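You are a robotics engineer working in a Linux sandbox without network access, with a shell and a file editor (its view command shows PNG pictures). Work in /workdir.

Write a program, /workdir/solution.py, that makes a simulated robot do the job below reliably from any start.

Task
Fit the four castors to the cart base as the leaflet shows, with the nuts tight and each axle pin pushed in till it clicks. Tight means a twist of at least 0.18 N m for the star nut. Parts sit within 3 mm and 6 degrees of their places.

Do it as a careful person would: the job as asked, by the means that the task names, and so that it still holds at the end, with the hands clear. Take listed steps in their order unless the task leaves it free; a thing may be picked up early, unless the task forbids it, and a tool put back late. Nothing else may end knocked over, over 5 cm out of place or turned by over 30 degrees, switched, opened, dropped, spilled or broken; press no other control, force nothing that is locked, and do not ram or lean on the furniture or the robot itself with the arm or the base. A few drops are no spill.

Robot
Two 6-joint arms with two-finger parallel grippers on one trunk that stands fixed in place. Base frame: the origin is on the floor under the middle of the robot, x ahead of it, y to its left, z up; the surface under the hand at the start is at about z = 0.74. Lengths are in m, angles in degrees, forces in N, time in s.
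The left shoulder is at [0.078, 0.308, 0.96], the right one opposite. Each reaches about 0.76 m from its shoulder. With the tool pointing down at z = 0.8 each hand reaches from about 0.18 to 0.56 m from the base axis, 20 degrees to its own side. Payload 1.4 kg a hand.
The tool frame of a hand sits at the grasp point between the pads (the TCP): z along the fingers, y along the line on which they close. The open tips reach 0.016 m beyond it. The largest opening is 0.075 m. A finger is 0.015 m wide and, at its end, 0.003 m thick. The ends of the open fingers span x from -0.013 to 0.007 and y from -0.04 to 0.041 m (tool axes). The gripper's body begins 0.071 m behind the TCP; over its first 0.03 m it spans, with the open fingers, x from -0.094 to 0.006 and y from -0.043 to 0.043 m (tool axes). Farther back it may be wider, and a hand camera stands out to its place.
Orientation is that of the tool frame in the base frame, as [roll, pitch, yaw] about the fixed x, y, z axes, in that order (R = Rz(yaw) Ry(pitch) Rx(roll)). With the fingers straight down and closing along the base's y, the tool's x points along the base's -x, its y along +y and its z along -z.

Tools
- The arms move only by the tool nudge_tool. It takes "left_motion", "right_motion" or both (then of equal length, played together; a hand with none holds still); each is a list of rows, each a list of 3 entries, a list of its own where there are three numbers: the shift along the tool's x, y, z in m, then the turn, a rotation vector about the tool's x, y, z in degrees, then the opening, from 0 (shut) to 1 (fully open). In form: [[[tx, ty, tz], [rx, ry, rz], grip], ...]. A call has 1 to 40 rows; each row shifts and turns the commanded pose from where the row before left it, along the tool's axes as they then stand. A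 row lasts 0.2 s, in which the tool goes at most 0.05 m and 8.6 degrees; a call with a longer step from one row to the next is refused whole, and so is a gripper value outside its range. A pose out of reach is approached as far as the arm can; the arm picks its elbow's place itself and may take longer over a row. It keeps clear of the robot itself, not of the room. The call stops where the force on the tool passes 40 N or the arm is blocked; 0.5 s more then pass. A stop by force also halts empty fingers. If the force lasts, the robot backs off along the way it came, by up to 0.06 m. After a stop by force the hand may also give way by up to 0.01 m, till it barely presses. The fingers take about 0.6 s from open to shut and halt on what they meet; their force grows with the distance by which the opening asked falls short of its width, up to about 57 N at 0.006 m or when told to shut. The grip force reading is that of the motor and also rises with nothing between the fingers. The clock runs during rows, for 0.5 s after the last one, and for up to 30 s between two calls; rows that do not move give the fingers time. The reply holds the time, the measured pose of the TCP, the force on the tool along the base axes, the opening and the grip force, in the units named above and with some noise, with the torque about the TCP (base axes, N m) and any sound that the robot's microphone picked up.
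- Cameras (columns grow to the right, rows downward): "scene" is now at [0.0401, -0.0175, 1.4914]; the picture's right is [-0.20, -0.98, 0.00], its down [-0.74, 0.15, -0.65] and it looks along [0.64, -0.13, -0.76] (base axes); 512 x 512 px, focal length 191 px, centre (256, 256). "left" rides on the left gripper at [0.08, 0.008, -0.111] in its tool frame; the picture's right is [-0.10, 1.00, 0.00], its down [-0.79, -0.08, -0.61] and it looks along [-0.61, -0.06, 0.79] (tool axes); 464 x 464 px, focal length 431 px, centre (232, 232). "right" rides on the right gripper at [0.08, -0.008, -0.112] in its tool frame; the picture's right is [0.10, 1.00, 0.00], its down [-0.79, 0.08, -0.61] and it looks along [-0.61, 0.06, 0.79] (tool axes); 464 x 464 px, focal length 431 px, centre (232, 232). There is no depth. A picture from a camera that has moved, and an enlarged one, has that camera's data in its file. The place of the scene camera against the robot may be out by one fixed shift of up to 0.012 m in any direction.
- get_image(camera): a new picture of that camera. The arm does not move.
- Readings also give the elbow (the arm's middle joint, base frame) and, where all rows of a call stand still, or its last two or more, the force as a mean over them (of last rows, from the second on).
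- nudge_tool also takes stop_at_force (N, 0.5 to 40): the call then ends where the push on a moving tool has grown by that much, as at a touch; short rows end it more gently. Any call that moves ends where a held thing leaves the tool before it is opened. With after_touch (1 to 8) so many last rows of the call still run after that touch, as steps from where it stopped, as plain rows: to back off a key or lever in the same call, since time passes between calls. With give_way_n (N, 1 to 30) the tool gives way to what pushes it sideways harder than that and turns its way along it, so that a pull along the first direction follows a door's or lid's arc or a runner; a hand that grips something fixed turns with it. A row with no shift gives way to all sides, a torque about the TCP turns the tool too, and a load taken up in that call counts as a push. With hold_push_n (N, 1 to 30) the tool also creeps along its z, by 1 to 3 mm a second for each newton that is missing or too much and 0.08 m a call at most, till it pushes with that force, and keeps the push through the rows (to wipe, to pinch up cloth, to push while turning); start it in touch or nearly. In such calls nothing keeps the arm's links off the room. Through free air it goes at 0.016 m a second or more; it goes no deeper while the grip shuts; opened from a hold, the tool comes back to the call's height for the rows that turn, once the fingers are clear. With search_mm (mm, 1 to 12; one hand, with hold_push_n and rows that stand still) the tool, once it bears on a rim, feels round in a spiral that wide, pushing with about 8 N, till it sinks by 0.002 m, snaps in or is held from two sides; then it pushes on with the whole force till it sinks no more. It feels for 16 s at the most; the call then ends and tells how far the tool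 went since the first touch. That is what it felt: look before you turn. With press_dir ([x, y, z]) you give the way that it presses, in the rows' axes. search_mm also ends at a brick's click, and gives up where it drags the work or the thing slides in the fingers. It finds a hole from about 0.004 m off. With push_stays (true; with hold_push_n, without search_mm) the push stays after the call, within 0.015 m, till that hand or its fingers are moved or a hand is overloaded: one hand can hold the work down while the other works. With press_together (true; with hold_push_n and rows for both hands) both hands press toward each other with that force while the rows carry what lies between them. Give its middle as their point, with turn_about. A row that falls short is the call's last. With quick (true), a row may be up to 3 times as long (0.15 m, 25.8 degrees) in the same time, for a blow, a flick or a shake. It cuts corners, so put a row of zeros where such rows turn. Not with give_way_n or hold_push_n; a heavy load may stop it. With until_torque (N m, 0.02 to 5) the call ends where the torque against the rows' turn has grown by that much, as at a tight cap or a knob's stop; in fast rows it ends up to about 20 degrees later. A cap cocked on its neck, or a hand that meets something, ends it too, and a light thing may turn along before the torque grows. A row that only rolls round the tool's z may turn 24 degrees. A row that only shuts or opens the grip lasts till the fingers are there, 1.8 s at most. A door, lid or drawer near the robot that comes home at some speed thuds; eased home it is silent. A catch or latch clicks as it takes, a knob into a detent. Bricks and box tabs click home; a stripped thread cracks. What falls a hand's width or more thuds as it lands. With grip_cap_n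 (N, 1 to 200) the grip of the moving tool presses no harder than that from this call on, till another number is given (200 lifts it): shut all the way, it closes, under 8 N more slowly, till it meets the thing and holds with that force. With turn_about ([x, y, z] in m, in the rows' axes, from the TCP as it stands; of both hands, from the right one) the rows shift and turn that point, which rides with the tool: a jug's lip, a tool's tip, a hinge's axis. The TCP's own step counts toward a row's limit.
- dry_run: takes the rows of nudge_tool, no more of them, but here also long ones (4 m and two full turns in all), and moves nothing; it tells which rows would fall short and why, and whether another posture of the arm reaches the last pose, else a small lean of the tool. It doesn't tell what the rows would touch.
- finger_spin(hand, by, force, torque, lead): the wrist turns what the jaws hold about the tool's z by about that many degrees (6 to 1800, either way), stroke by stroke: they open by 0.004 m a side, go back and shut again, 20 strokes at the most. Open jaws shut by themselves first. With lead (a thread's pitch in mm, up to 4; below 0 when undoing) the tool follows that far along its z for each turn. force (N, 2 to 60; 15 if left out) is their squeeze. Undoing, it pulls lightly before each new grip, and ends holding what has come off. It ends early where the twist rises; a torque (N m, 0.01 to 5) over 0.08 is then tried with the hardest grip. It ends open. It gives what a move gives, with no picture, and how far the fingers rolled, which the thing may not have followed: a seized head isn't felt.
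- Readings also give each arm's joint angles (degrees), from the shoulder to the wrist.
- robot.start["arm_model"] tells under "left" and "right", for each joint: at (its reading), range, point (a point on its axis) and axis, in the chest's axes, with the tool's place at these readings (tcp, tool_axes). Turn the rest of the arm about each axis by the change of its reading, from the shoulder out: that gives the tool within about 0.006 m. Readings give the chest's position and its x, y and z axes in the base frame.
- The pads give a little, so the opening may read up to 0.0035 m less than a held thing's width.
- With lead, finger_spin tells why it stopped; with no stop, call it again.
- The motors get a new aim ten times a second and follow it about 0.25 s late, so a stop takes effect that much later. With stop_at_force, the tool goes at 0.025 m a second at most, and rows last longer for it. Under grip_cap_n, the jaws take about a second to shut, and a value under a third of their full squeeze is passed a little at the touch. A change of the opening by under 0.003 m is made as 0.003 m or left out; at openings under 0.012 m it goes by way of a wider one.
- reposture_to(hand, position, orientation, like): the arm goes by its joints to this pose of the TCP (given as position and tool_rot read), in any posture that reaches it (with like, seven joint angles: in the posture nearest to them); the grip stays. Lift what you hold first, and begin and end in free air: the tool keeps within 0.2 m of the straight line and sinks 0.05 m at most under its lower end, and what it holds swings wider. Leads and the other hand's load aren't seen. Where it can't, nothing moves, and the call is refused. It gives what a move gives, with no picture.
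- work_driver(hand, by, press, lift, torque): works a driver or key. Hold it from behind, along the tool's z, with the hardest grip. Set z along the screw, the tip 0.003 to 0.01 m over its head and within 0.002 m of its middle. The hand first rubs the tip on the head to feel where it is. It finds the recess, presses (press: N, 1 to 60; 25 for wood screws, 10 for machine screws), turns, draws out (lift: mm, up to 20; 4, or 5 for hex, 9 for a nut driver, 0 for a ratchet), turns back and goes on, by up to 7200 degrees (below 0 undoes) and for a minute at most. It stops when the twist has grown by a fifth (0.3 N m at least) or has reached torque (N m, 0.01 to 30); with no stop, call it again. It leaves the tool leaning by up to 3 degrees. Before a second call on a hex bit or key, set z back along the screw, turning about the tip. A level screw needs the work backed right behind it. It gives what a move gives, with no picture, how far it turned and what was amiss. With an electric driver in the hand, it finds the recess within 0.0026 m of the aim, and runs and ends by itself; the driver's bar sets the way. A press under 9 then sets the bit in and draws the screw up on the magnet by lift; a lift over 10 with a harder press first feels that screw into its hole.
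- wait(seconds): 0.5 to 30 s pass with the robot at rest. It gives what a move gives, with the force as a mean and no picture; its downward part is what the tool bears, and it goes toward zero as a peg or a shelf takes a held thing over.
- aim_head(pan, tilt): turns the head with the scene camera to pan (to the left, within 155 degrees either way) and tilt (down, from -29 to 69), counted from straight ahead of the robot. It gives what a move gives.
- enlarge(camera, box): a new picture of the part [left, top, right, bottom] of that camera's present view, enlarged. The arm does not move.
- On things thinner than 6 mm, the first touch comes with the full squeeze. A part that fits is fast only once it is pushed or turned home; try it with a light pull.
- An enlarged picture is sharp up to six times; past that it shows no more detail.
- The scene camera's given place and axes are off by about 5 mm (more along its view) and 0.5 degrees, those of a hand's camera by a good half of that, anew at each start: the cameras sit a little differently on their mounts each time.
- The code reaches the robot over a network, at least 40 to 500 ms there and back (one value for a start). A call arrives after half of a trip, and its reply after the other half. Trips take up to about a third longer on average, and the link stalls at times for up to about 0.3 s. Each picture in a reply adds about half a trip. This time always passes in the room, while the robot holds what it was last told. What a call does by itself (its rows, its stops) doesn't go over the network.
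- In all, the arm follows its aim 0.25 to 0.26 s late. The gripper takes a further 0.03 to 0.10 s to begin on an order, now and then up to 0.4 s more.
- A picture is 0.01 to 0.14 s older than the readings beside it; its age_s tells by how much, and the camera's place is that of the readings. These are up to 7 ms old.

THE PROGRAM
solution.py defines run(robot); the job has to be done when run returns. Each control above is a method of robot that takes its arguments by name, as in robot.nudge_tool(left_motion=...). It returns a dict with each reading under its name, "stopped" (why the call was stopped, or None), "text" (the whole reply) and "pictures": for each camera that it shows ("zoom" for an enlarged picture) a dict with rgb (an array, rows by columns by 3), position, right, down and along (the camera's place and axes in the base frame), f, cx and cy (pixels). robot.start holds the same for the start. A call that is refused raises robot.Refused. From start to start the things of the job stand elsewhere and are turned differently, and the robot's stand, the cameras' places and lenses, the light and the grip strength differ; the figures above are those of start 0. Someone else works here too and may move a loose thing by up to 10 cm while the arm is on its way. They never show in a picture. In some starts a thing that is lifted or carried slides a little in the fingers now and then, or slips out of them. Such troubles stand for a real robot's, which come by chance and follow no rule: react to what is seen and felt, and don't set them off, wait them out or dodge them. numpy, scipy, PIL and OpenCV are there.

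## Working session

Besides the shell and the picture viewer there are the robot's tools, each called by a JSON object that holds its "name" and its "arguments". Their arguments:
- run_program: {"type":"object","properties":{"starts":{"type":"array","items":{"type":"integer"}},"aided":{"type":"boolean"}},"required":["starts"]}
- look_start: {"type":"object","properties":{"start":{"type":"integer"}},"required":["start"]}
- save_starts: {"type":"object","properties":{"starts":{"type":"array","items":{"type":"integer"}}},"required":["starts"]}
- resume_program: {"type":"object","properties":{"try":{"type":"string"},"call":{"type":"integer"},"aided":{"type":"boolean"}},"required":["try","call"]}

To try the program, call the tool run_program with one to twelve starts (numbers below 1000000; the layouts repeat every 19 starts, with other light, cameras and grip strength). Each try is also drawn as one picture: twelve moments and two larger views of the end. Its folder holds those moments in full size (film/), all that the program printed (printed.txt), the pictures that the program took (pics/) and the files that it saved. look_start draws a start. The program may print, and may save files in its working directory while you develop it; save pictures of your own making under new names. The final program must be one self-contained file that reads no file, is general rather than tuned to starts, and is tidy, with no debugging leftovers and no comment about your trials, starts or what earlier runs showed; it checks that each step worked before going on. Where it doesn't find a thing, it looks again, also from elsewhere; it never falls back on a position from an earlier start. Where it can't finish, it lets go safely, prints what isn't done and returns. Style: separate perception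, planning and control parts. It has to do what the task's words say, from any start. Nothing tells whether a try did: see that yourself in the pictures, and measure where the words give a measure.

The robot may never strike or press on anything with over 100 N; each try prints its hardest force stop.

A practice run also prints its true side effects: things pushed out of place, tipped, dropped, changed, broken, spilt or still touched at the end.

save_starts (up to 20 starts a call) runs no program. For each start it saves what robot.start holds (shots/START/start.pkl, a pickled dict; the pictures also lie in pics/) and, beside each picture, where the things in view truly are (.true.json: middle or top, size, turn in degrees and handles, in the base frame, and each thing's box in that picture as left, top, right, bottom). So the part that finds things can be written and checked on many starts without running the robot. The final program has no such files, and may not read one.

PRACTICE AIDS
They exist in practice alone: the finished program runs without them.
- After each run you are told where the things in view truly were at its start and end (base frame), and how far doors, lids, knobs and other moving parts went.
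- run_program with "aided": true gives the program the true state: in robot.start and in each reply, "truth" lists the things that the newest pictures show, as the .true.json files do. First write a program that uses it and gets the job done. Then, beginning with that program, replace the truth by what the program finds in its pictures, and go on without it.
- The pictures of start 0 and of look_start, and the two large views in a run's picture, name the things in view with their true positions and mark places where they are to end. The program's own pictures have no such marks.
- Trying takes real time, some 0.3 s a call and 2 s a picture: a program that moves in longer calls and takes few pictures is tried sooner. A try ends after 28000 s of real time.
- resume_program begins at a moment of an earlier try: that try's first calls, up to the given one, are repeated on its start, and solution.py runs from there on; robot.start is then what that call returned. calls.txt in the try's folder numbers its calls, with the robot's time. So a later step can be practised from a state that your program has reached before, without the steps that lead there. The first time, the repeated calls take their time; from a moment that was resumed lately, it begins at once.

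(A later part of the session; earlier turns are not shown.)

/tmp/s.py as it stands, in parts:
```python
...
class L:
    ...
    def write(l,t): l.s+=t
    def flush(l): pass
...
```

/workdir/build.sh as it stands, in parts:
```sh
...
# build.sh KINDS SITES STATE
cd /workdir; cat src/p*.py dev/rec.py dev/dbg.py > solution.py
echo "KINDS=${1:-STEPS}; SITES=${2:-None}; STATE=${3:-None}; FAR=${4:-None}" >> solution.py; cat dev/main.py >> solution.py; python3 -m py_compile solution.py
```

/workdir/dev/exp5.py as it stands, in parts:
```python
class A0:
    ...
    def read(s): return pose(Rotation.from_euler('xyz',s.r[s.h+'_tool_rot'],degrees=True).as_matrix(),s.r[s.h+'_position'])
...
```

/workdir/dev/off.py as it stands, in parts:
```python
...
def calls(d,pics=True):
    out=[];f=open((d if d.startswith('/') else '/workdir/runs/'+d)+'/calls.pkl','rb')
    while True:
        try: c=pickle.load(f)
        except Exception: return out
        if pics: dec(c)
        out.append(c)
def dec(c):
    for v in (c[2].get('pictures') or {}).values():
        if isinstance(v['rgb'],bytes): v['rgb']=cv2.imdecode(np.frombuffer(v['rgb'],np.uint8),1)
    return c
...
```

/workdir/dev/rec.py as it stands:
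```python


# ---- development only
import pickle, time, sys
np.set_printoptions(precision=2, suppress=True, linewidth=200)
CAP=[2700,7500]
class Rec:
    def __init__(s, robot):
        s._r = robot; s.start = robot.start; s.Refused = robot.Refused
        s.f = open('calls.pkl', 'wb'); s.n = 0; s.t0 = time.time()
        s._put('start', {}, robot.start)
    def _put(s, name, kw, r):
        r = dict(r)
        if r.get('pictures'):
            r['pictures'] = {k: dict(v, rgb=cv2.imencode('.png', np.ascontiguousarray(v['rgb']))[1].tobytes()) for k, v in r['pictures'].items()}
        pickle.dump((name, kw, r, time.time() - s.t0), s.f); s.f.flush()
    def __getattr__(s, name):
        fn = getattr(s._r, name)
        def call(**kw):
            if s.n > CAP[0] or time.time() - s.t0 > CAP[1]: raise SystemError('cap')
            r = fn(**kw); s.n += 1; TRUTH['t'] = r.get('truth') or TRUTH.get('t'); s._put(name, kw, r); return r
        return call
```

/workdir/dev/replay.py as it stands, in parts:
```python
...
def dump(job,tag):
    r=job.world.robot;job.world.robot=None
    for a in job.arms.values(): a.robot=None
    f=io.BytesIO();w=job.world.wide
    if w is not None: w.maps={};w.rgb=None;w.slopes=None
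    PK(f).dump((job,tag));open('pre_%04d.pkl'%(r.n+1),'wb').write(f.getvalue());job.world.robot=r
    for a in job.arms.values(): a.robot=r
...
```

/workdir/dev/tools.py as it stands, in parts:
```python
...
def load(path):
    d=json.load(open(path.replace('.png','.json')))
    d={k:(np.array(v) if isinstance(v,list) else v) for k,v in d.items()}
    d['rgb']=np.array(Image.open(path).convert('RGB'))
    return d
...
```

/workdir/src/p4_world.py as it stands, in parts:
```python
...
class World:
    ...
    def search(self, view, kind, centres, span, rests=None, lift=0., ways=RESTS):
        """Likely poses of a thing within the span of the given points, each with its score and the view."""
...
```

```bash
cd /workdir && cat src/p1*.py | sed -n 60,144p; grep -n "class Tool" -A45 src/p3*.py
```

```text
    """T shifted by d[:3] and turned about its own origin by d[3:], both in the outer axes."""
    return pose(exp_rot(d[3:]) @ T[:3, :3], T[:3, 3] + d[:3])


def difference(A, B):
    """The d for which moved(B, d) is A."""
    return np.r_[A[:3, 3] - B[:3, 3], log_rot(A[:3, :3] @ B[:3, :3].T)]


def line(start, end):
    """Eight even steps from one pose to another."""
    return np.array([moved(start, s * difference(end, start)) for s in np.linspace(.125, 1, 8)])


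def wrap(angle, period=2 * np.pi):
    return (angle + period / 2) % period - period / 2


def heading(v):
    return np.arctan2(v[..., 1], v[..., 0])


def hanging(yaw=0., tilt=0., lean=0.):
    """Tool axes with the fingers down, tilted away from the camera's side and leant sideways."""
    return turn("z", yaw) @ turn("y", np.pi - tilt) @ turn("x", lean)


# ---------------------------------------------------------------- kinematics

class Chain:
    """One arm. Joints: azimuth, shoulder, elbow (0 is straight), wrist pitch, lean and roll."""
    HUB, UPPER, FORE, WRIST = .02, .264, .25225, .074
    TCP = np.array([.044, 0, .1663])
    LOW = np.array([-100, -80, 0, -74.2, -88, -118]) * DEG
    HIGH = np.array([100, 110, 161, 101.8, 88, 118]) * DEG

    def __init__(self, start, hand):
        points = np.array(start["arm_model"][hand]["point"]) + np.round(start["chest position"], 3)
        self.root = np.array([points[0, 0], points[0, 1], points[1, 2]])

    def forward(self, q):
        q = np.moveaxis(q, -1, 0)
        a = np.cumsum(q[1:4], 0)
        links = np.array([self.UPPER, self.FORE, self.WRIST])
        r, z = self.HUB + np.tensordot(links, np.sin(a), 1), np.tensordot(links, np.cos(a), 1)
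        R = turn("z", q[0]) @ turn("y", a[2]) @ turn("x", q[4]) @ turn("z", q[5])
        return pose(R, self.root + np.stack([r * np.cos(q[0]), r * np.sin(q[0]), z], -1) + R @ self.TCP)

    def inverse(self, T, least_bend=0.):
        """Joint angles for a pose. Where the arm falls short, the elbow keeps a least bend or is negative by as much."""
        R = T[..., :3, :3]
        W = T[..., :3, 3] - R @ self.TCP - self.root
        azimuth = heading(W)
        M = turn("z", -azimuth) @ R
        pitch = np.arctan2(M[..., 0, 2], M[..., 2, 2]) % (2 * np.pi)
        r = np.hypot(W[..., 0], W[..., 1]) - self.HUB - self.WRIST * np.sin(pitch)
        z = W[..., 2] - self.WRIST * np.cos(pitch)
        c = (r * r + z * z - self.UPPER ** 2 - self.FORE ** 2) / (2 * self.UPPER * self.FORE)
        elbow = np.arccos(np.clip(c, -1, np.cos(least_bend)))
        shoulder = np.arctan2(r, z) - np.arctan2(self.FORE * np.sin(elbow), self.UPPER + self.FORE * np.cos(elbow))
        return np.stack([azimuth, shoulder, elbow - np.maximum(c - 1, 0) * (not least_bend), pitch - shoulder - elbow,
                         np.arcsin(np.clip(-M[..., 1, 2], -1, 1)), np.arctan2(M[..., 1, 0], M[..., 1, 1])], -1)

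    def jacobian(self, q):
        T = self.forward(np.r_[q[None], q + 1e-6 * np.eye(6)])
        return np.array([difference(t, T[0]) for t in T[1:]]).T / 1e-6

    def slack(self, q):
        """Distance to the nearest joint limit; the elbow counts as straight well before it is."""
        room = np.minimum(q - self.LOW, self.HIGH - q)
        room[..., 2] -= 14 * DEG
        return room.min(-1)

    def between(self, A, B, s):
        """Poses on the way from A to B: the wrist swings round the root, the height changes evenly."""
        ends = []
        for T in (A, B):
            q = self.inverse(T)
            W = T[:3, 3] - T[:3, :3] @ self.TCP - self.root
            ends.append([q[0], q[1:4].sum(), q[4], q[5], np.hypot(*W[:2]), T[2, 3]])
        azimuth, pitch, lean, roll, r, z = (np.outer(1 - s, ends[0]) + np.outer(s, ends[1])).T
        R = turn("z", azimuth) @ turn("y", pitch) @ turn("x", lean) @ turn("z", roll)
        p = self.root + np.stack([r * np.cos(azimuth), r * np.sin(azimuth), z], -1) + R @ self.TCP
        p[:, 2] = z
        return pose(R, p)
71:class Tool:
72-    """Where a gripper truly is: the read joint angles plus fixed offsets and a part that wanders with posture."""
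73-    OFFSET = np.array([1.5, 2, 2, 3, 3, 3]) * DEG
74-    WANDER = np.array([.2, .3, .3, .5, .4, .4]) * DEG
75-
76-    def __init__(self, belief, chain, T):
77-        self.belief, self.chain, self.q = belief, chain, chain.inverse(T)
78-        self.fixed, self.wandering = belief.claim(6), belief.claim(6)
79-        belief.reset(self.fixed, self.OFFSET)
80-        belief.reset(self.wandering, self.WANDER)
81-        self.seen_at, self.cache = self.q, (None, None)
82-
83-    @property
84-    def offset(self):
85-        return self.belief.x[self.fixed] + self.belief.x[self.wandering]
86-
87-    @property
88-    def T(self):
89-        q = self.q + self.offset
90-        if self.cache[0] != q.tobytes():
91-            self.cache = q.tobytes(), self.chain.forward(q)
92-        return self.cache[1]
93-
94-    @property
95-    def strange(self):
96-        """Whether the fixed offsets are still all but unknown."""
97-        return np.sqrt(self.belief.P[self.fixed, self.fixed] / self.OFFSET ** 2).mean() > .6
98-
99-    def twists(self):
100-        J = self.chain.jacobian(self.q + self.offset)
101-        J[:3] += np.cross(self.T[:3, 3], J[3:].T).T
102-        S = np.zeros((6, len(self.belief.x)))
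103-        S[:, self.fixed] = S[:, self.wandering] = J
104-        return S
105-
106-    def drift(self):
107-        """Forgets the wandering part by as much as the posture has changed since the last picture."""
108-        kept = np.exp(-np.linalg.norm(self.q - self.seen_at) / 1.5 - .02)
109-        self.belief.x[self.wandering] *= kept
110-        self.belief.P[self.wandering] *= kept
111-        self.belief.P[:, self.wandering] *= kept
112-        self.belief.loosen(self.wandering, self.WANDER * np.sqrt(1 - kept ** 2))
113-        self.seen_at = self.q
114-
115-
116-# ---------------------------------------------------------------- perception: pictures
```

```bash
cd /workdir && ls -la runs/022_start100 | head; find runs -name calls.pkl | wc -l; find runs -name calls.pkl -size +5M | tail -30 | tr '\n' ' '; cat dev/off.py | head -40; cat dev/expc.py; df -h /workdir | tail -1
```

```text
total 1856
drwxr-xr-x  2 agent agent   4096 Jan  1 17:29 .
drwxr-xr-x 80 agent agent   4096 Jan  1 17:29 ..
-rw-r--r--  1 agent agent 938180 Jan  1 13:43 calls.pkl
-rw-r--r--  1 agent agent    686 Jan  1  1970 calls.txt
-rw-r--r--  1 agent agent 818616 Jan  1  1970 film.png
-rw-r--r--  1 agent agent   2139 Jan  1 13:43 printed.txt
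-rw-r--r--  1 agent agent 118919 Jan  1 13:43 solution.py
36
runs/021_start104/calls.pkl runs/012_start14/calls.pkl runs/008_start29/calls.pkl runs/008_start16/calls.pkl runs/013_start14/calls.pkl runs/014_start14/calls.pkl runs/008_start7/calls.pkl runs/008_start0/calls.pkl runs/008_start13/calls.pkl runs/012_start7/calls.pkl runs/011_start7/calls.pkl runs/018_start0/calls.pkl runs/008_start1/calls.pkl runs/008_start12/calls.pkl runs/008_start18/calls.pkl runs/020_start18/calls.pkl runs/020_start24/calls.pkl runs/008_start2/calls.pkl runs/008_start42/calls.pkl runs/008_start14/calls.pkl runs/008_start9/calls.pkl """offline helpers: import * after building the source parts"""
import sys,pickle,json,glob,time
from PIL import Image
import os
for f in sorted(glob.glob('/workdir/%s/p*.py'%os.environ.get('SRC','src'))): exec(compile(open(f).read(),f,'exec'))
np.set_printoptions(precision=2,suppress=True,linewidth=200)
def calls(d,pics=True):
    out=[];f=open((d if d.startswith('/') else '/workdir/runs/'+d)+'/calls.pkl','rb')
    while True:
        try: c=pickle.load(f)
        except Exception: return out
        if pics: dec(c)
        out.append(c)
def dec(c):
    for v in (c[2].get('pictures') or {}).values():
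        if isinstance(v['rgb'],bytes): v['rgb']=cv2.imdecode(np.frombuffer(v['rgb'],np.uint8),1)
    return c
def pic(c): return list(dec(c)[2]['pictures'].values())[0]
def readT(r,h): return pose(Rotation.from_euler('xyz',r[h+'_tool_rot'],degrees=True).as_matrix(),r[h+'_position'])
def tile(ims,cols,out='/workdir/pics/m.png',size=None):
    if size: ims=[cv2.resize(i,(size,int(size*i.shape[0]/i.shape[1])),interpolation=cv2.INTER_AREA) for i in ims]
    h=max(i.shape[0] for i in ims);w=max(i.shape[1] for i in ims)
    W=np.zeros((h*((len(ims)+cols-1)//cols),w*min(cols,len(ims)),3),np.uint8)
    for k,i in enumerate(ims):
        if i.ndim==2: i=np.dstack([i]*3)
        W[k//cols*h:k//cols*h+i.shape[0],k%cols*w:k%cols*w+i.shape[1]]=i
    Image.fromarray(W).save(out)
def crop(im,box,sc,gain=1,grid=10):
    l,t,r,b=box
    im=cv2.resize(im[t:b,l:r],None,fx=sc,fy=sc,interpolation=cv2.INTER_CUBIC)
    im=np.clip(im*float(gain),0,255).astype(np.uint8)
    for x in range((l//grid+1)*grid,r,grid):
        cv2.line(im,(int((x-l)*sc),0),(int((x-l)*sc),6),(255,255,0),1)
        if x%(2*grid)==0: cv2.putText(im,str(x),(int((x-l)*sc)-10,18),0,.35,(255,255,0))
    for y in range((t//grid+1)*grid,b,grid):
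        cv2.line(im,(0,int((y-t)*sc)),(6,int((y-t)*sc)),(255,255,0),1)
        if y%(2*grid)==0: cv2.putText(im,str(y),(8,int((y-t)*sc)+4),0,.35,(255,255,0))
    return im
def draw(view,found,sc=1,gain=1.):
    im=cv2.resize(np.clip(view.rgb*gain,0,255).astype(np.uint8),None,fx=sc,fy=sc,interpolation=cv2.INTER_CUBIC)
def truthof(robot,arm,name,near):
    r=robot.get_image(camera=arm.hand)
    c=[t for t in r.get('truth',[]) if t['name']==name]
    if not c: return None
    t=min(c,key=lambda t:np.linalg.norm(np.array(t['centre'])-near));return np.array(t['centre'])*1e3,t.get('yaw'),t.get('tilt')
def begin(robot):
    robot=Rec(robot);LOG[:]=[open('log.txt','w'),robot]
    robot.n=int(STATE[-8:-4]);job=restore(STATE,robot);return robot,job,job.world
/dev/vda        252G  3.5G   78G   5% /
```

```bash
cd /workdir && cat > /tmp/a.py <<'E'
exec(open('/workdir/dev/off.py').read())
c=calls('020_start18',False)
for k in (60,61,62,63):
    print(k,c[k][0],[ (t['name'],t['centre']) for t in (c[k][2].get('truth') or [])][:3])
tr=c[0][2]['truth']
for n in ('axle pin','castor wheel','castor fork','cart base'): print([t for t in tr if t['name']==n][0])
print(c[61][2]['text'])
E
python3 /tmp/a.py; tail -5 runs/023_start110/calls.txt; head -c 1500 runs/023_start110/printed.txt
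```

```text
60 nudge_tool [('cart base', [0.428, 0.014, 0.773]), ('bumper pad', [0.355, 0.406, 0.792]), ('castor fork', [0.39, 0.259, 0.771])]
61 get_image [('cart base', [0.428, 0.014, 0.773]), ('bumper pad', [0.355, 0.406, 0.793]), ('castor fork', [0.39, 0.259, 0.771])]
62 nudge_tool [('cart base', [0.428, 0.014, 0.773]), ('bumper pad', [0.507, -0.076, 0.837]), ('castor fork', [0.39, 0.259, 0.771])]
63 get_image [('cart base', [0.428, 0.014, 0.773]), ('bumper pad', [0.507, -0.076, 0.837]), ('castor fork', [0.39, 0.259, 0.771])]
{'name': 'axle pin', 'centre': [0.397, -0.286, 0.763], 'size': [0.014, 0.014, 0.042], 'yaw': -90.0, 'tilt': 90, 'foot_top_z': [0.756, 0.771]}
{'name': 'castor wheel', 'centre': [0.392, -0.202, 0.776], 'size': [0.054, 0.054, 0.02], 'yaw': -90.0, 'tilt': 90, 'foot_top_z': [0.747, 0.804]}
{'name': 'castor fork', 'centre': [0.391, 0.259, 0.771], 'size': [0.104, 0.044, 0.036], 'yaw': -90.0, 'tilt': 90, 'foot_top_z': [0.749, 0.793]}
{'name': 'cart base', 'centre': [0.544, 0.019, 0.773], 'size': [0.304, 0.204, 0.049], 'yaw': -90.0, 'tilt': 0, 'foot_top_z': [0.749, 0.798]}
taken
1847 2619.5 s nudge_tool
1848 2619.6 s get_image
1849 2624.2 s nudge_tool
1850 2625.0 s nudge_tool
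1851 2628.0 s nudge_tool
FAILED the pin is no longer where it was
pad:++++ fork:++++ nut:++++ wheel:++++ pin:++-+ effort 122 1851 calls 5010 s
```

```bash
cd /workdir && python3 - <<'E'
s=open('dev/rec.py').read()
s=s.replace("""        pickle.dump((name, kw, r, time.time() - s.t0), s.f); s.f.flush()
""","""        if s.f.tell() > 3e7: s.chunk += 1; s.f.close(); s.f = open('calls%02d.pkl' % s.chunk, 'wb')
        pickle.dump((name, kw, r, time.time() - s.t0), s.f); s.f.flush()
""").replace("s.n = 0; s.t0","s.n = s.chunk = 0; s.t0")
open('dev/rec.py','w').write(s)
s=open('dev/off.py').read()
a=s.index('def calls(');b=s.index('def dec(')
s=s[:a]+'''def calls(d,pics=True):
    out=[]
    for name in sorted(glob.glob((d if d.startswith('/') else '/workdir/runs/'+d)+'/calls*.pkl')):
        f=open(name,'rb')
        while True:
            try: c=pickle.load(f)
            except Exception: break
            if pics: dec(c)
            out.append(c)
    return out
'''+s[b:]
open('dev/off.py','w').write(s)
E
grep -n "calls.pkl" dev/*.py | cut -c1-140; cat dev/smoke.py; cat > /tmp/b.py <<'E'
import re,glob,numpy as np
np.set_printoptions(precision=1,suppress=True,linewidth=200)
for f in sorted(glob.glob('/workdir/runs/023_*/log.txt')):
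    L=open(f).read().split('\n');cur=None
    for i,l in enumerate(L):
        if '===== pin' in l: corner=re.search(r'\(.*\)',l).group(0)
        if ' gate pin' in l:
            v=[np.array(x.split(),float) for x in re.findall(r'\[([^\]]*)\]',l)[1:]];P=[]
            for m in L[i+1:]:
                if ' push ' in m: P.append((float(m.split()[4]),np.array(re.findall(r'\[([^\]]*)\]',m)[1].split(),float)))
                if 'entered' in m: e=np.array(re.findall(r'\[([^\]]*)\]',m)[1].split(),float);break
            if P: print(f[-11:-8],corner.replace(' ',''),'aim',l.split()[4],'gate',v[0],'first %.1f'%P[0][0],P[0][1][1:3],'last %.1f'%P[-1][0],P[-1][1][[1,2,4]],'end',e)
E
python3 /tmp/b.py
```

```text
dev/rec.py:10:        s.f = open('calls.pkl', 'wb'); s.n = s.chunk = 0; s.t0 = time.time()
dev/replay.py:9:    def __init__(s): s.f=open(d+'/calls.pkl','rb');s.n=-1;s.start=s.next('start')
"""smoke.py RUN: the whole job from the first checkpoint on an ideal robot with no pictures"""
exec(open('/workdir/dev/off.py').read());exec(open('/workdir/dev/rep.py').read())
run_=sys.argv[1];job=state(run_,ckpts(run_)[0]);W=job.world
class Ideal:
    class Refused(Exception): pass
    def __init__(s): s.n=0;s.T={h:a.aim for h,a in job.arms.items()};s.gap={h:a.gap for h,a in job.arms.items()};s.turns=0;s.rows=0
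    def reply(s,stopped=None,text=''):
        s.n+=1;r=dict(stopped=stopped,text=text)
        for h in HANDS: r.update({h+'_position':s.T[h][:3,3],h+'_tool_rot':Rotation.from_matrix(s.T[h][:3,:3]).as_euler('xyz',degrees=True),h+'_finger_gap':s.gap[h],h+'_wrist_torque':[0,0,.5],h+'_joint angles':[0]*7})
        return r
    def reposture_to(s,hand,position,orientation,like): return s.reply()
    def nudge_tool(s,**k):
        for h in HANDS:
            rows=k.get(h+'_motion',[]);s.rows+=len(rows);assert len(rows)<=40
            for t,r,g in rows:
                assert np.linalg.norm(t)<=.05 and np.linalg.norm(r)<=8.6 and 0<=g<=1,(t,r,g)
                s.T[h]=s.T[h]@pose(exp_rot(np.array(r)*DEG),t);s.gap[h]=max(g*.075,WIDTH[0] if g<.7 or WIDTH[0]>.05 else 0)
        if 'until_torque' in k:
            s.turns+=1
            if s.turns%4==0: return s.reply('torque')
        return s.reply(text='snap')
WIDTH=[0]
R=Ideal();W.robot=R
for a in job.arms.values(): a.robot=R;a.astray=True;a.posture=[0]*7
LOG[:]=[open('/tmp/smoke.txt','w'),R]
def look(s,hand,gap,sought=None):
    R.n+=1
    if sought: sought.sighted=True
    if sought in s.fitted('nut') and R.turns%4==0 and R.turns>look.t: look.t=R.turns;sought.put(next(x for x in s.sites if x.part is sought).T,s.base,0)
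    return {t:.8 for t in s.standing()+[s.held(hand)] if t}
look.t=0;World.look=look;World.survey=lambda s:{t:.4 if t.kind=='fork' else .8 for t in s.standing()}
take=Job.take
def take2(s,part,pick,*a): WIDTH[0]=pick.grip.width-.001;return take(s,part,pick,*a)
Job.take=take2
sq=Job.squeeze
def sq2(s,site): WIDTH[0]=.045;return sq(s,site)
Job.squeeze=sq2
t=time.time()
try: job.assemble()
except Trouble as e: print('FAILED',e)
job.stand_down();print(run_,SUMMARY(job),sum(job.effort.values()),'goes',R.n,'calls',R.rows,'rows %.0f s'%(time.time()-t))
print(''.join(l for l in open('/tmp/smoke.txt') if 'TROUBLE' in l)[:800],end='')
110 (1,-1) aim 0.5 gate [-29.2   2.4   0.2] first 18.8 [-0.3  1.5] last 17.5 [ 0.2  1.5 -1.1] end [-28.9   0.3   6.2]
110 (1,-1) aim 1.8 gate [-29.2   1.    3.1] first 18.8 [-0.7  1.2] last 17.3 [ 0.2  0.9 -1.2] end [-30.4  -0.2  10.2]
110 (1,-1) aim -1.0 gate [-29.6   1.   -0.8] first 17.1 [ 0.2 -0.4] last 9.9 [ 1.2 -0.9 -1. ] end [-21.6  -0.4  -0.8]
110 (1,-1) aim 0.5 gate [-28.9   2.2   0.7] first 17.8 [-0.9  1. ] last 16.1 [ 0.1  1.3 -1.1] end [-31.6  -0.1  12.1]
110 (1,-1) aim 3.0 gate [-30.3   1.    3.8] first 17.5 [-0.4 -0.2] last 14.9 [ 0.4 -0.1 -1.5] end [-28.8   1.5  13.2]
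110 (1,-1) aim -2.4 gate [-29.2  -0.7  -0.9] first 14.5 [0.8 0.3] last 5.0 [ 0.9  0.3 -1.1] end [-17.9  -0.4  -1. ]
110 (1,1) aim 0.5 gate [-30.8   0.8   0.3] first 15.8 [-0.2  1.1] last 4.3 [-2.3  2.2  1.3] end [-16.8  -0.8   1.9]
110 (-1,-1) aim 0.5 gate [-29.8   0.1   1.9] first 17.8 [0.8 0.6] last 0.1 [ 0.7 -1.8 -0.7] end [-12.1  -0.1  -0.6]
110 (-1,1) aim 0.5 gate [-30.   -0.2  -0.7] first 16.9 [2.5 0.3] last 14.8 [1.4 0.5 1.2] end [-27.8   2.   -0.7]
110 (-1,1) aim 1.8 gate [-28.9   0.8   1.5] first 14.9 [-0.7  0. ] last 7.4 [-1.7 -0.2  1. ] end [-19.9  -0.9   1. ]
112 (1,-1) aim 0.5 gate [-28.7   0.8   0.8] first 17.9 [-0.6  1.3] last 16.5 [ 0.2  1.4 -1.5] end [-30.9  -0.4  11.2]
112 (1,-1) aim 1.8 gate [-28.1   0.5   2. ] first 17.9 [0.3 1.5] last 16.5 [ 0.8  1.1 -0.7] end [-30.5  -1.4  11.2]
112 (1,-1) aim -1.0 gate [-28.3   1.6  -1.6] first 17.4 [-1.5  0.5] last 4.8 [ 1.2 -1.8 -0.2] end [-17.1  -0.8  -2.1]
112 (1,1) aim 0.5 gate [-29.4  -0.4   1.6] first 15.3 [-0.5  0.1] last 7.3 [-1.4  0.6  0.8] end [-19.6  -0.2   0.8]
112 (1,1) aim 0.5 gate [-30.6   0.9   0.1] first 16.4 [0.7 0.7] last 6.4 [-0.6  0.   0.8] end [-18.6  -0.1   0.2]
112 (-1,-1) aim 0.5 gate [-29.6   0.3   0.6] first 15.8 [-0.4 -0.4] last 7.3 [ 0.6 -0.9 -1.2] end [-20.3  -0.7   0.9]
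112 (-1,-1) aim 0.5 gate [-28.6  -0.3   1.7] first 17.6 [-0.3  0.9] last 15.2 [ 0.   0.8 -0.8] end [-28.    0.1   4.2]
112 (-1,-1) aim 1.8 gate [-28.6  -0.3   1.4] first 17.8 [0.6 0.9] last 15.3 [ 0.7  1.2 -1. ] end [-28.1  -0.4   7. ]
112 (-1,-1) aim -1.0 gate [-29.3   0.1  -1.3] first 16.9 [-0.7 -0.1] last 7.9 [ 0.2 -0.6 -1.3] end [-21.1  -0.   -0. ]
112 (-1,-1) aim 0.5 gate [-27.4   0.6   0.3] first 16.1 [0.1 1.3] last 5.0 [ 0.5  1.4 -1. ] end [-16.3   0.3   2.6]
112 (-1,1) aim 0.5 gate [-29.7   0.2   1.1] first 15.9 [-1.2 -0.4] last 7.2 [-1.   0.4  0.9] end [-19.4  -0.7   0.7]
112 (1,1) aim 0.5 gate [-29.9   1.    1. ] first 15.5 [-0.6  0.6] last 6.5 [1.  1.1 1.3] end [-19.    0.2   0.5]
112 (-1,1) aim 0.5 gate [-29.1   1.    1.5] first 16.2 [-1.3 -0.7] last 6.9 [-1.4  0.5  0.7] end [-19.6  -0.5   0.9]
113 (1,-1) aim 0.5 gate [-29.9   0.3   0.5] first 16.5 [0.9 0.9] last 4.5 [ 0.8  1.7 -1.1] end [-16.2   0.5   2.2]
113 (1,1) aim 0.5 gate [-30.9  -0.9  -0.3] first 16.8 [-0.1  0.8] last 7.2 [-1.9  1.4  1.1] end [-19.4  -0.1   0.5]
113 (-1,-1) aim 0.5 gate [-28.4  -0.5  -0. ] first 17.3 [1.3 1.2] last 15.0 [ 1.8  0.8 -1.1] end [-26.3  -0.8   2.6]
113 (-1,-1) aim 1.8 gate [-29.2  -0.6   2.6] first 15.3 [0.1 0.8] last 5.0 [ 1.2  0.7 -1.2] end [-17.2  -0.3   2.5]
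113 (-1,1) aim 0.5 gate [-30.7   0.9  -0.8] first 14.3 [-1.1  0.3] last 5.6 [ 0.8 -0.4  1.3] end [-17.7   0.1  -0.8]
115 (1,-1) aim 0.5 gate [-30.   -0.3   0. ] first 16.4 [0.5 0.7] last 13.5 [ 0.7  0.2 -1.5] end [-25.9  -0.3   0.5]
115 (1,-1) aim 1.8 gate [-30.    0.1   2.3] first 17.6 [0.9 2.2] last 15.8 [ 1.2  3.  -1.2] end [-27.9  -1.2   8.5]
115 (1,-1) aim -1.0 gate [-28.8   0.6  -1.6] first 15.6 [0.5 0.7] last 8.8 [ 0.6  0.2 -1.3] end [-20.4  -0.2  -0.2]
115 (1,-1) aim 0.5 gate [-29.2  -0.5   0.4] first 15.1 [1.1 0.5] last 1.8 [ 0.2 -0.  -1. ] end [-13.2   0.1   0. ]
115 (1,1) aim 0.5 gate [-29.5  -0.6  -0.8] first 17.6 [-0.7 -0.5] last 15.8 [-1.6  0.2  0.8] end [-26.4  -0.8  -3.8]
115 (1,1) aim 1.8 gate [-30.1   0.2   1.4] first 15.8 [-0.1  0.4] last 1.8 [-0.8 -0.2  0.8] end [-13.3  -0.1   0.5]
115 (-1,-1) aim 0.5 gate [-29.8   0.3   0.5] first 18.3 [-0.1  0.7] last 15.5 [ 0.3  0.6 -1.1] end [-28.6  -0.4   2.3]
115 (-1,-1) aim 1.8 gate [-28.8  -0.4   1.6] first 15.7 [-0.3 -0.4] last 5.8 [-0.   0.1 -0.7] end [-18.   -0.    1.9]
115 (-1,1) aim 0.5 gate [-29.8   1.2   1.3] first 16.5 [-0.4  1.9] last 7.7 [-0.5  1.2  0.6] end [-19.6  -0.    0.6]
117 (1,-1) aim 0.5 gate [-29.8  -1.6   1.4] first 18.1 [0.2 1.4] last 16.4 [ 0.6  1.5 -1.2] end [-28.5  -1.3   5.8]
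117 (1,-1) aim 1.8 gate [-29.1   1.2   2.4] first 17.9 [-1.4  1.3] last 16.9 [-1.4  1.6 -1.5] end [-29.    0.8  10.9]
117 (1,-1) aim -1.0 gate [-29.6  -0.3  -0.1] first 17.6 [-0.2  1.1] last 9.1 [ 0.3 -1.2 -1.1] end [-20.7  -0.1  -0.7]
117 (1,-1) aim 0.5 gate [-29.6   1.3   1.6] first 17.4 [-0.6  0.6] last 15.1 [-0.1  0.9 -1.1] end [-27.1   0.5   7.3]
117 (1,-1) aim 1.8 gate [-29.2   0.8   2. ] first 16.5 [-1.1  0. ] last 14.5 [-1.2  0.7 -1.3] end [-27.    2.    7.6]
117 (1,-1) aim -1.0 gate [-28.9   1.5  -1.1] first 16.0 [-1.   0.2] last 4.9 [ 0.4 -1.3 -0.6] end [-17.2  -0.7  -1.4]
117 (1,1) aim 0.5 gate [-29.3   0.4   1.1] first 15.4 [ 0.2 -0.2] last 5.2 [-0.5  0.9  0.8] end [-17.   -0.4   0.8]
117 (-1,-1) aim 0.5 gate [-29.6  -0.5   0.5] first 18.0 [-0.3  0.9] last 15.3 [-0.2  1.1 -1.2] end [-28.2  -0.1   2.5]
117 (-1,-1) aim 1.8 gate [-29.5  -0.1   2.3] first 17.5 [0.7 0.2] last 15.2 [ 0.1  0.3 -1.2] end [-28.2  -0.8   3.3]
117 (-1,-1) aim -1.0 gate [-29.3   0.4  -0.1] first 16.1 [-0.2 -0.4] last 4.7 [-0.1 -0.8 -1.4] end [-18.1  -0.1  -0.3]
117 (-1,1) aim 0.5 gate [-29.1   0.4   1. ] first 15.6 [ 0.1 -0.1] last 7.8 [-0.5  0.8  0.9] end [-19.6  -0.8   1.1]
118 (1,-1) aim 0.5 gate [-30.1   1.2   2. ] first 17.6 [-0.8  0.6] last 15.8 [-0.6  1.4 -1.4] end [-28.5   0.9   8.4]
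118 (1,-1) aim 1.8 gate [-30.    0.5   3.7] first 17.8 [-0.3  0.1] last 16.2 [ 0.5  0.7 -1.3] end [-28.2  -0.9   7.3]
118 (1,-1) aim -1.0 gate [-29.3   0.8   0.1] first 15.4 [-0.  -0.4] last 6.0 [ 0.3 -0.2 -0.9] end [-18.1  -0.1  -0.5]
118 (1,1) aim 0.5 gate [-29.5  -0.1   0.1] first 16.4 [ 0.3 -0.4] last 4.8 [-0.7  0.5  0.8] end [-16.9  -0.7   0.5]
118 (-1,-1) aim 0.5 gate [-28.8  -0.9   1.6] first 18.0 [0.4 0.9] last 15.4 [ 0.2  1.3 -1.2] end [-28.5  -0.7   3.9]
118 (-1,-1) aim 1.8 gate [-29.4   0.2   1.4] first 18.2 [0.5 1. ] last 15.5 [ 0.3  1.4 -1.1] end [-28.4  -0.8   3.8]
118 (-1,-1) aim -1.0 gate [-28.4  -0.4  -1.1] first 17.0 [0.5 0.5] last 7.9 [ 0.1 -0.5 -0.8] end [-21.2  -0.4  -1. ]
118 (-1,-1) aim 0.5 gate [-29.6   0.7  -0.4] first 16.6 [ 1.9 -0.1] last 6.7 [-0.1 -1.3 -1.1] end [-20.2  -0.2   0.4]
118 (-1,-1) aim 0.5 gate [-30.5  -0.2   1.3] first 16.3 [-0.4  0.5] last 2.6 [-0.3 -0.1 -1.3] end [-15.8  -0.1   0.8]
119 (1,-1) aim 0.5 gate [-28.6   0.9   1.4] first 14.7 [0.  0.7] last 9.9 [ 0.5  0.1 -1.2] end [-20.8   0.5   1.8]
119 (1,-1) aim 0.5 gate [-29.3  -0.1   0.7] first 17.3 [1.5 1.9] last 15.7 [ 1.8  1.9 -1.3] end [-29.7  -2.2  12.3]
119 (1,-1) aim 1.8 gate [-28.8   0.3   2.6] first 17.2 [-0.1  1.1] last 15.8 [ 0.2  1.7 -1.1] end [-28.   -0.4   9.4]
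119 (1,-1) aim -1.0 gate [-28.9  -0.2  -0.3] first 16.7 [0.6 0.5] last 7.7 [ 0.3 -1.2 -0.8] end [-21.8  -1.   -0.6]
119 (1,-1) aim 0.5 gate [-29.6  -0.2   1.5] first 15.3 [-0.2 -0.5] last 3.9 [ 0.4  0.1 -1.1] end [-17.1  -0.1   1.3]
119 (1,1) aim 0.5 gate [-29.2  -0.2   0.8] first 15.8 [-0.3 -0.3] last 7.2 [-1.1  0.7  1.1] end [-19.5  -0.6   1. ]
119 (1,1) aim 0.5 gate [-29.9  -0.1   0.2] first 14.8 [-0.7 -0.2] last 5.9 [1.4 0.5 1.1] end [-18.7   0.3   0.6]
119 (1,1) aim 0.5 gate [-28.8  -1.1  -0.5] first 15.3 [-0.5 -1.1] last 13.7 [ 0.6 -1.3  0.6] end [-25.7  -0.3  -2.7]
119 (1,1) aim 0.5 gate [-30.8  -1.   -0. ] first 14.5 [0.3 0.4] last 5.2 [1.2 0.6 1.6] end [-16.9   0.4   0.1]
119 (-1,-1) aim 0.5 gate [-29.   -0.4   0.5] first 15.6 [0.9 0.2] last 5.1 [ 0.5  0.6 -1.1] end [-17.5  -0.5   1.9]
119 (-1,1) aim 0.5 gate [-30.   -2.2   0.5] first 16.7 [1.7 7.3] last 15.0 [1.4 7.2 0.6] end [-26.9   2.    8.1]
119 (-1,1) aim 1.8 gate [-28.9  -0.1   4.7] first 16.6 [1.9 5.7] last 14.9 [2.1 6.4 0.4] end [-26.8   2.3   7.1]
119 (-1,1) aim -1.0 gate [-29.2  -0.9   1.6] first 16.3 [1.1 6.5] last 14.6 [1.6 6.3 0.3] end [-26.8   2.1   5.7]
119 (-1,1) aim 0.5 gate [-28.1   0.2   2.4] first 15.1 [2.5 6.9] last 12.9 [2.3 7.3 0.1] end [-25.    2.4   8.4]
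119 (-1,1) aim 3.0 gate [-27.9   1.1   8.3] first 15.0 [-0.2  4.6] last 13.1 [-0.2  5.2  0.7] end [-24.9   0.2   8.5]
119 (-1,1) aim -2.4 gate [-30.2   0.5  -0.2] first 15.4 [0.6 3.7] last 12.9 [1.1 6.1 0.4] end [-24.6   1.7   4.2]
119 (-1,1) aim 0.5 gate [-27.8   3.1   7.1] first 17.0 [1.1 4.2] last 15.3 [1.3 4.  0.4] end [-27.6   1.1   2.3]
119 (-1,1) aim 1.8 gate [-29.1   1.    2.2] first 17.3 [0.2 1.4] last 7.9 [-1.1 -0.4  0.8] end [-19.8  -0.7   1.3]
120 (1,-1) aim 0.5 gate [-29.5   1.1   0.8] first 17.4 [-0.4  0.8] last 5.2 [ 0.2  1.6 -1.2] end [-17.2   1.3   2.8]
120 (1,1) aim 0.5 gate [-28.8  -0.    0.6] first 14.0 [-0.1 -0.3] last 6.1 [-2.2  0.6  1. ] end [-18.5  -0.7   0.1]
120 (1,1) aim 0.5 gate [-28.7  -0.2   0.7] first 14.3 [0.3 1.9] last 3.2 [1.9 1.3 0.8] end [-15.7   0.2   0.3]
120 (-1,-1) aim 0.5 gate [-30.4   0.6   0.9] first 17.7 [-0.5  0.3] last 1.6 [ 1.1 -1.  -0.6] end [-12.5  -0.3  -0.5]
120 (-1,1) aim 0.5 gate [-29.2   1.    0.4] first 15.2 [-0.6 -0.8] last 6.7 [-1.8  0.6  0.9] end [-19.2  -0.5   0.3]
121 (1,-1) aim 0.5 gate [-33.9  -0.2   2.1] first 20.0 [1.4 0.3] last 16.7 [ 2.5  2.2 -1.5] end [-29.9  -1.7  13.3]
121 (1,-1) aim 1.8 gate [-29.9   2.9   1.3] first 18.2 [-1.6  1.2] last 16.5 [-0.2  1.2 -1.3] end [-31.4   1.3  12.7]
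121 (1,-1) aim -1.0 gate [-30.2   2.4  -0.4] first 17.1 [-0.1  0.9] last 9.1 [ 1.7  0.  -1.6] end [-21.3  -0.5  -0.6]
121 (1,-1) aim 0.5 gate [-29.2  -0.1   1.1] first 15.7 [0.6 0.5] last 7.3 [ 1.5 -0.8 -0.9] end [-19.7  -0.3   0.7]
121 (1,1) aim 0.5 gate [-29.3   0.2  -0.1] first 15.9 [0.5 0.4] last 7.9 [1.6 2.  1. ] end [-19.8   0.9   0.9]
121 (1,1) aim 0.5 gate [-29.5  -1.   -0.5] first 15.5 [-0.1  0.8] last 7.1 [-1.4  1.1  1.2] end [-19.2   0.1   0.5]
121 (1,1) aim 0.5 gate [-30.   -0.1  -0.5] first 19.1 [ 0.3 -0.8] last 17.6 [0.9 0.2 1.4] end [-30.    1.1  -1.6]
121 (1,1) aim 1.8 gate [-28.4  -0.1   2.3] first 17.1 [-0.   1.2] last 1.5 [0.8 1.9 0.5] end [-13.3   0.3   2. ]
121 (-1,-1) aim 0.5 gate [-28.4   0.4   0.2] first 14.2 [-0.6 -0.4] last 0.9 [-1.  -0.4 -0.1] end [-11.1   1.3  -0.3]
121 (-1,1) aim 0.5 gate [-28.6  -0.3   0.4] first 16.8 [ 0.8 -0.5] last 9.2 [ 0.9 -0.6  1.5] end [-21.7  -0.2  -1.7]
121 (-1,1) aim 1.8 gate [-28.6  -1.    1.6] first 18.2 [0.4 0.1] last 16.6 [0.8 0.7 1.2] end [-28.8  -0.1   0.6]
121 (-1,1) aim -1.0 gate [-28.1  -0.9  -1.5] first 14.4 [-0.6  0.2] last 9.1 [1.  0.8 1.1] end [-21.1  -0.2  -1.6]
121 (-1,1) aim 0.5 gate [-28.9  -0.3  -0.2] first 15.5 [-1.1 -0.7] last 2.9 [-1.5  0.5  0.9] end [-15.8  -0.2   1. ]
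```

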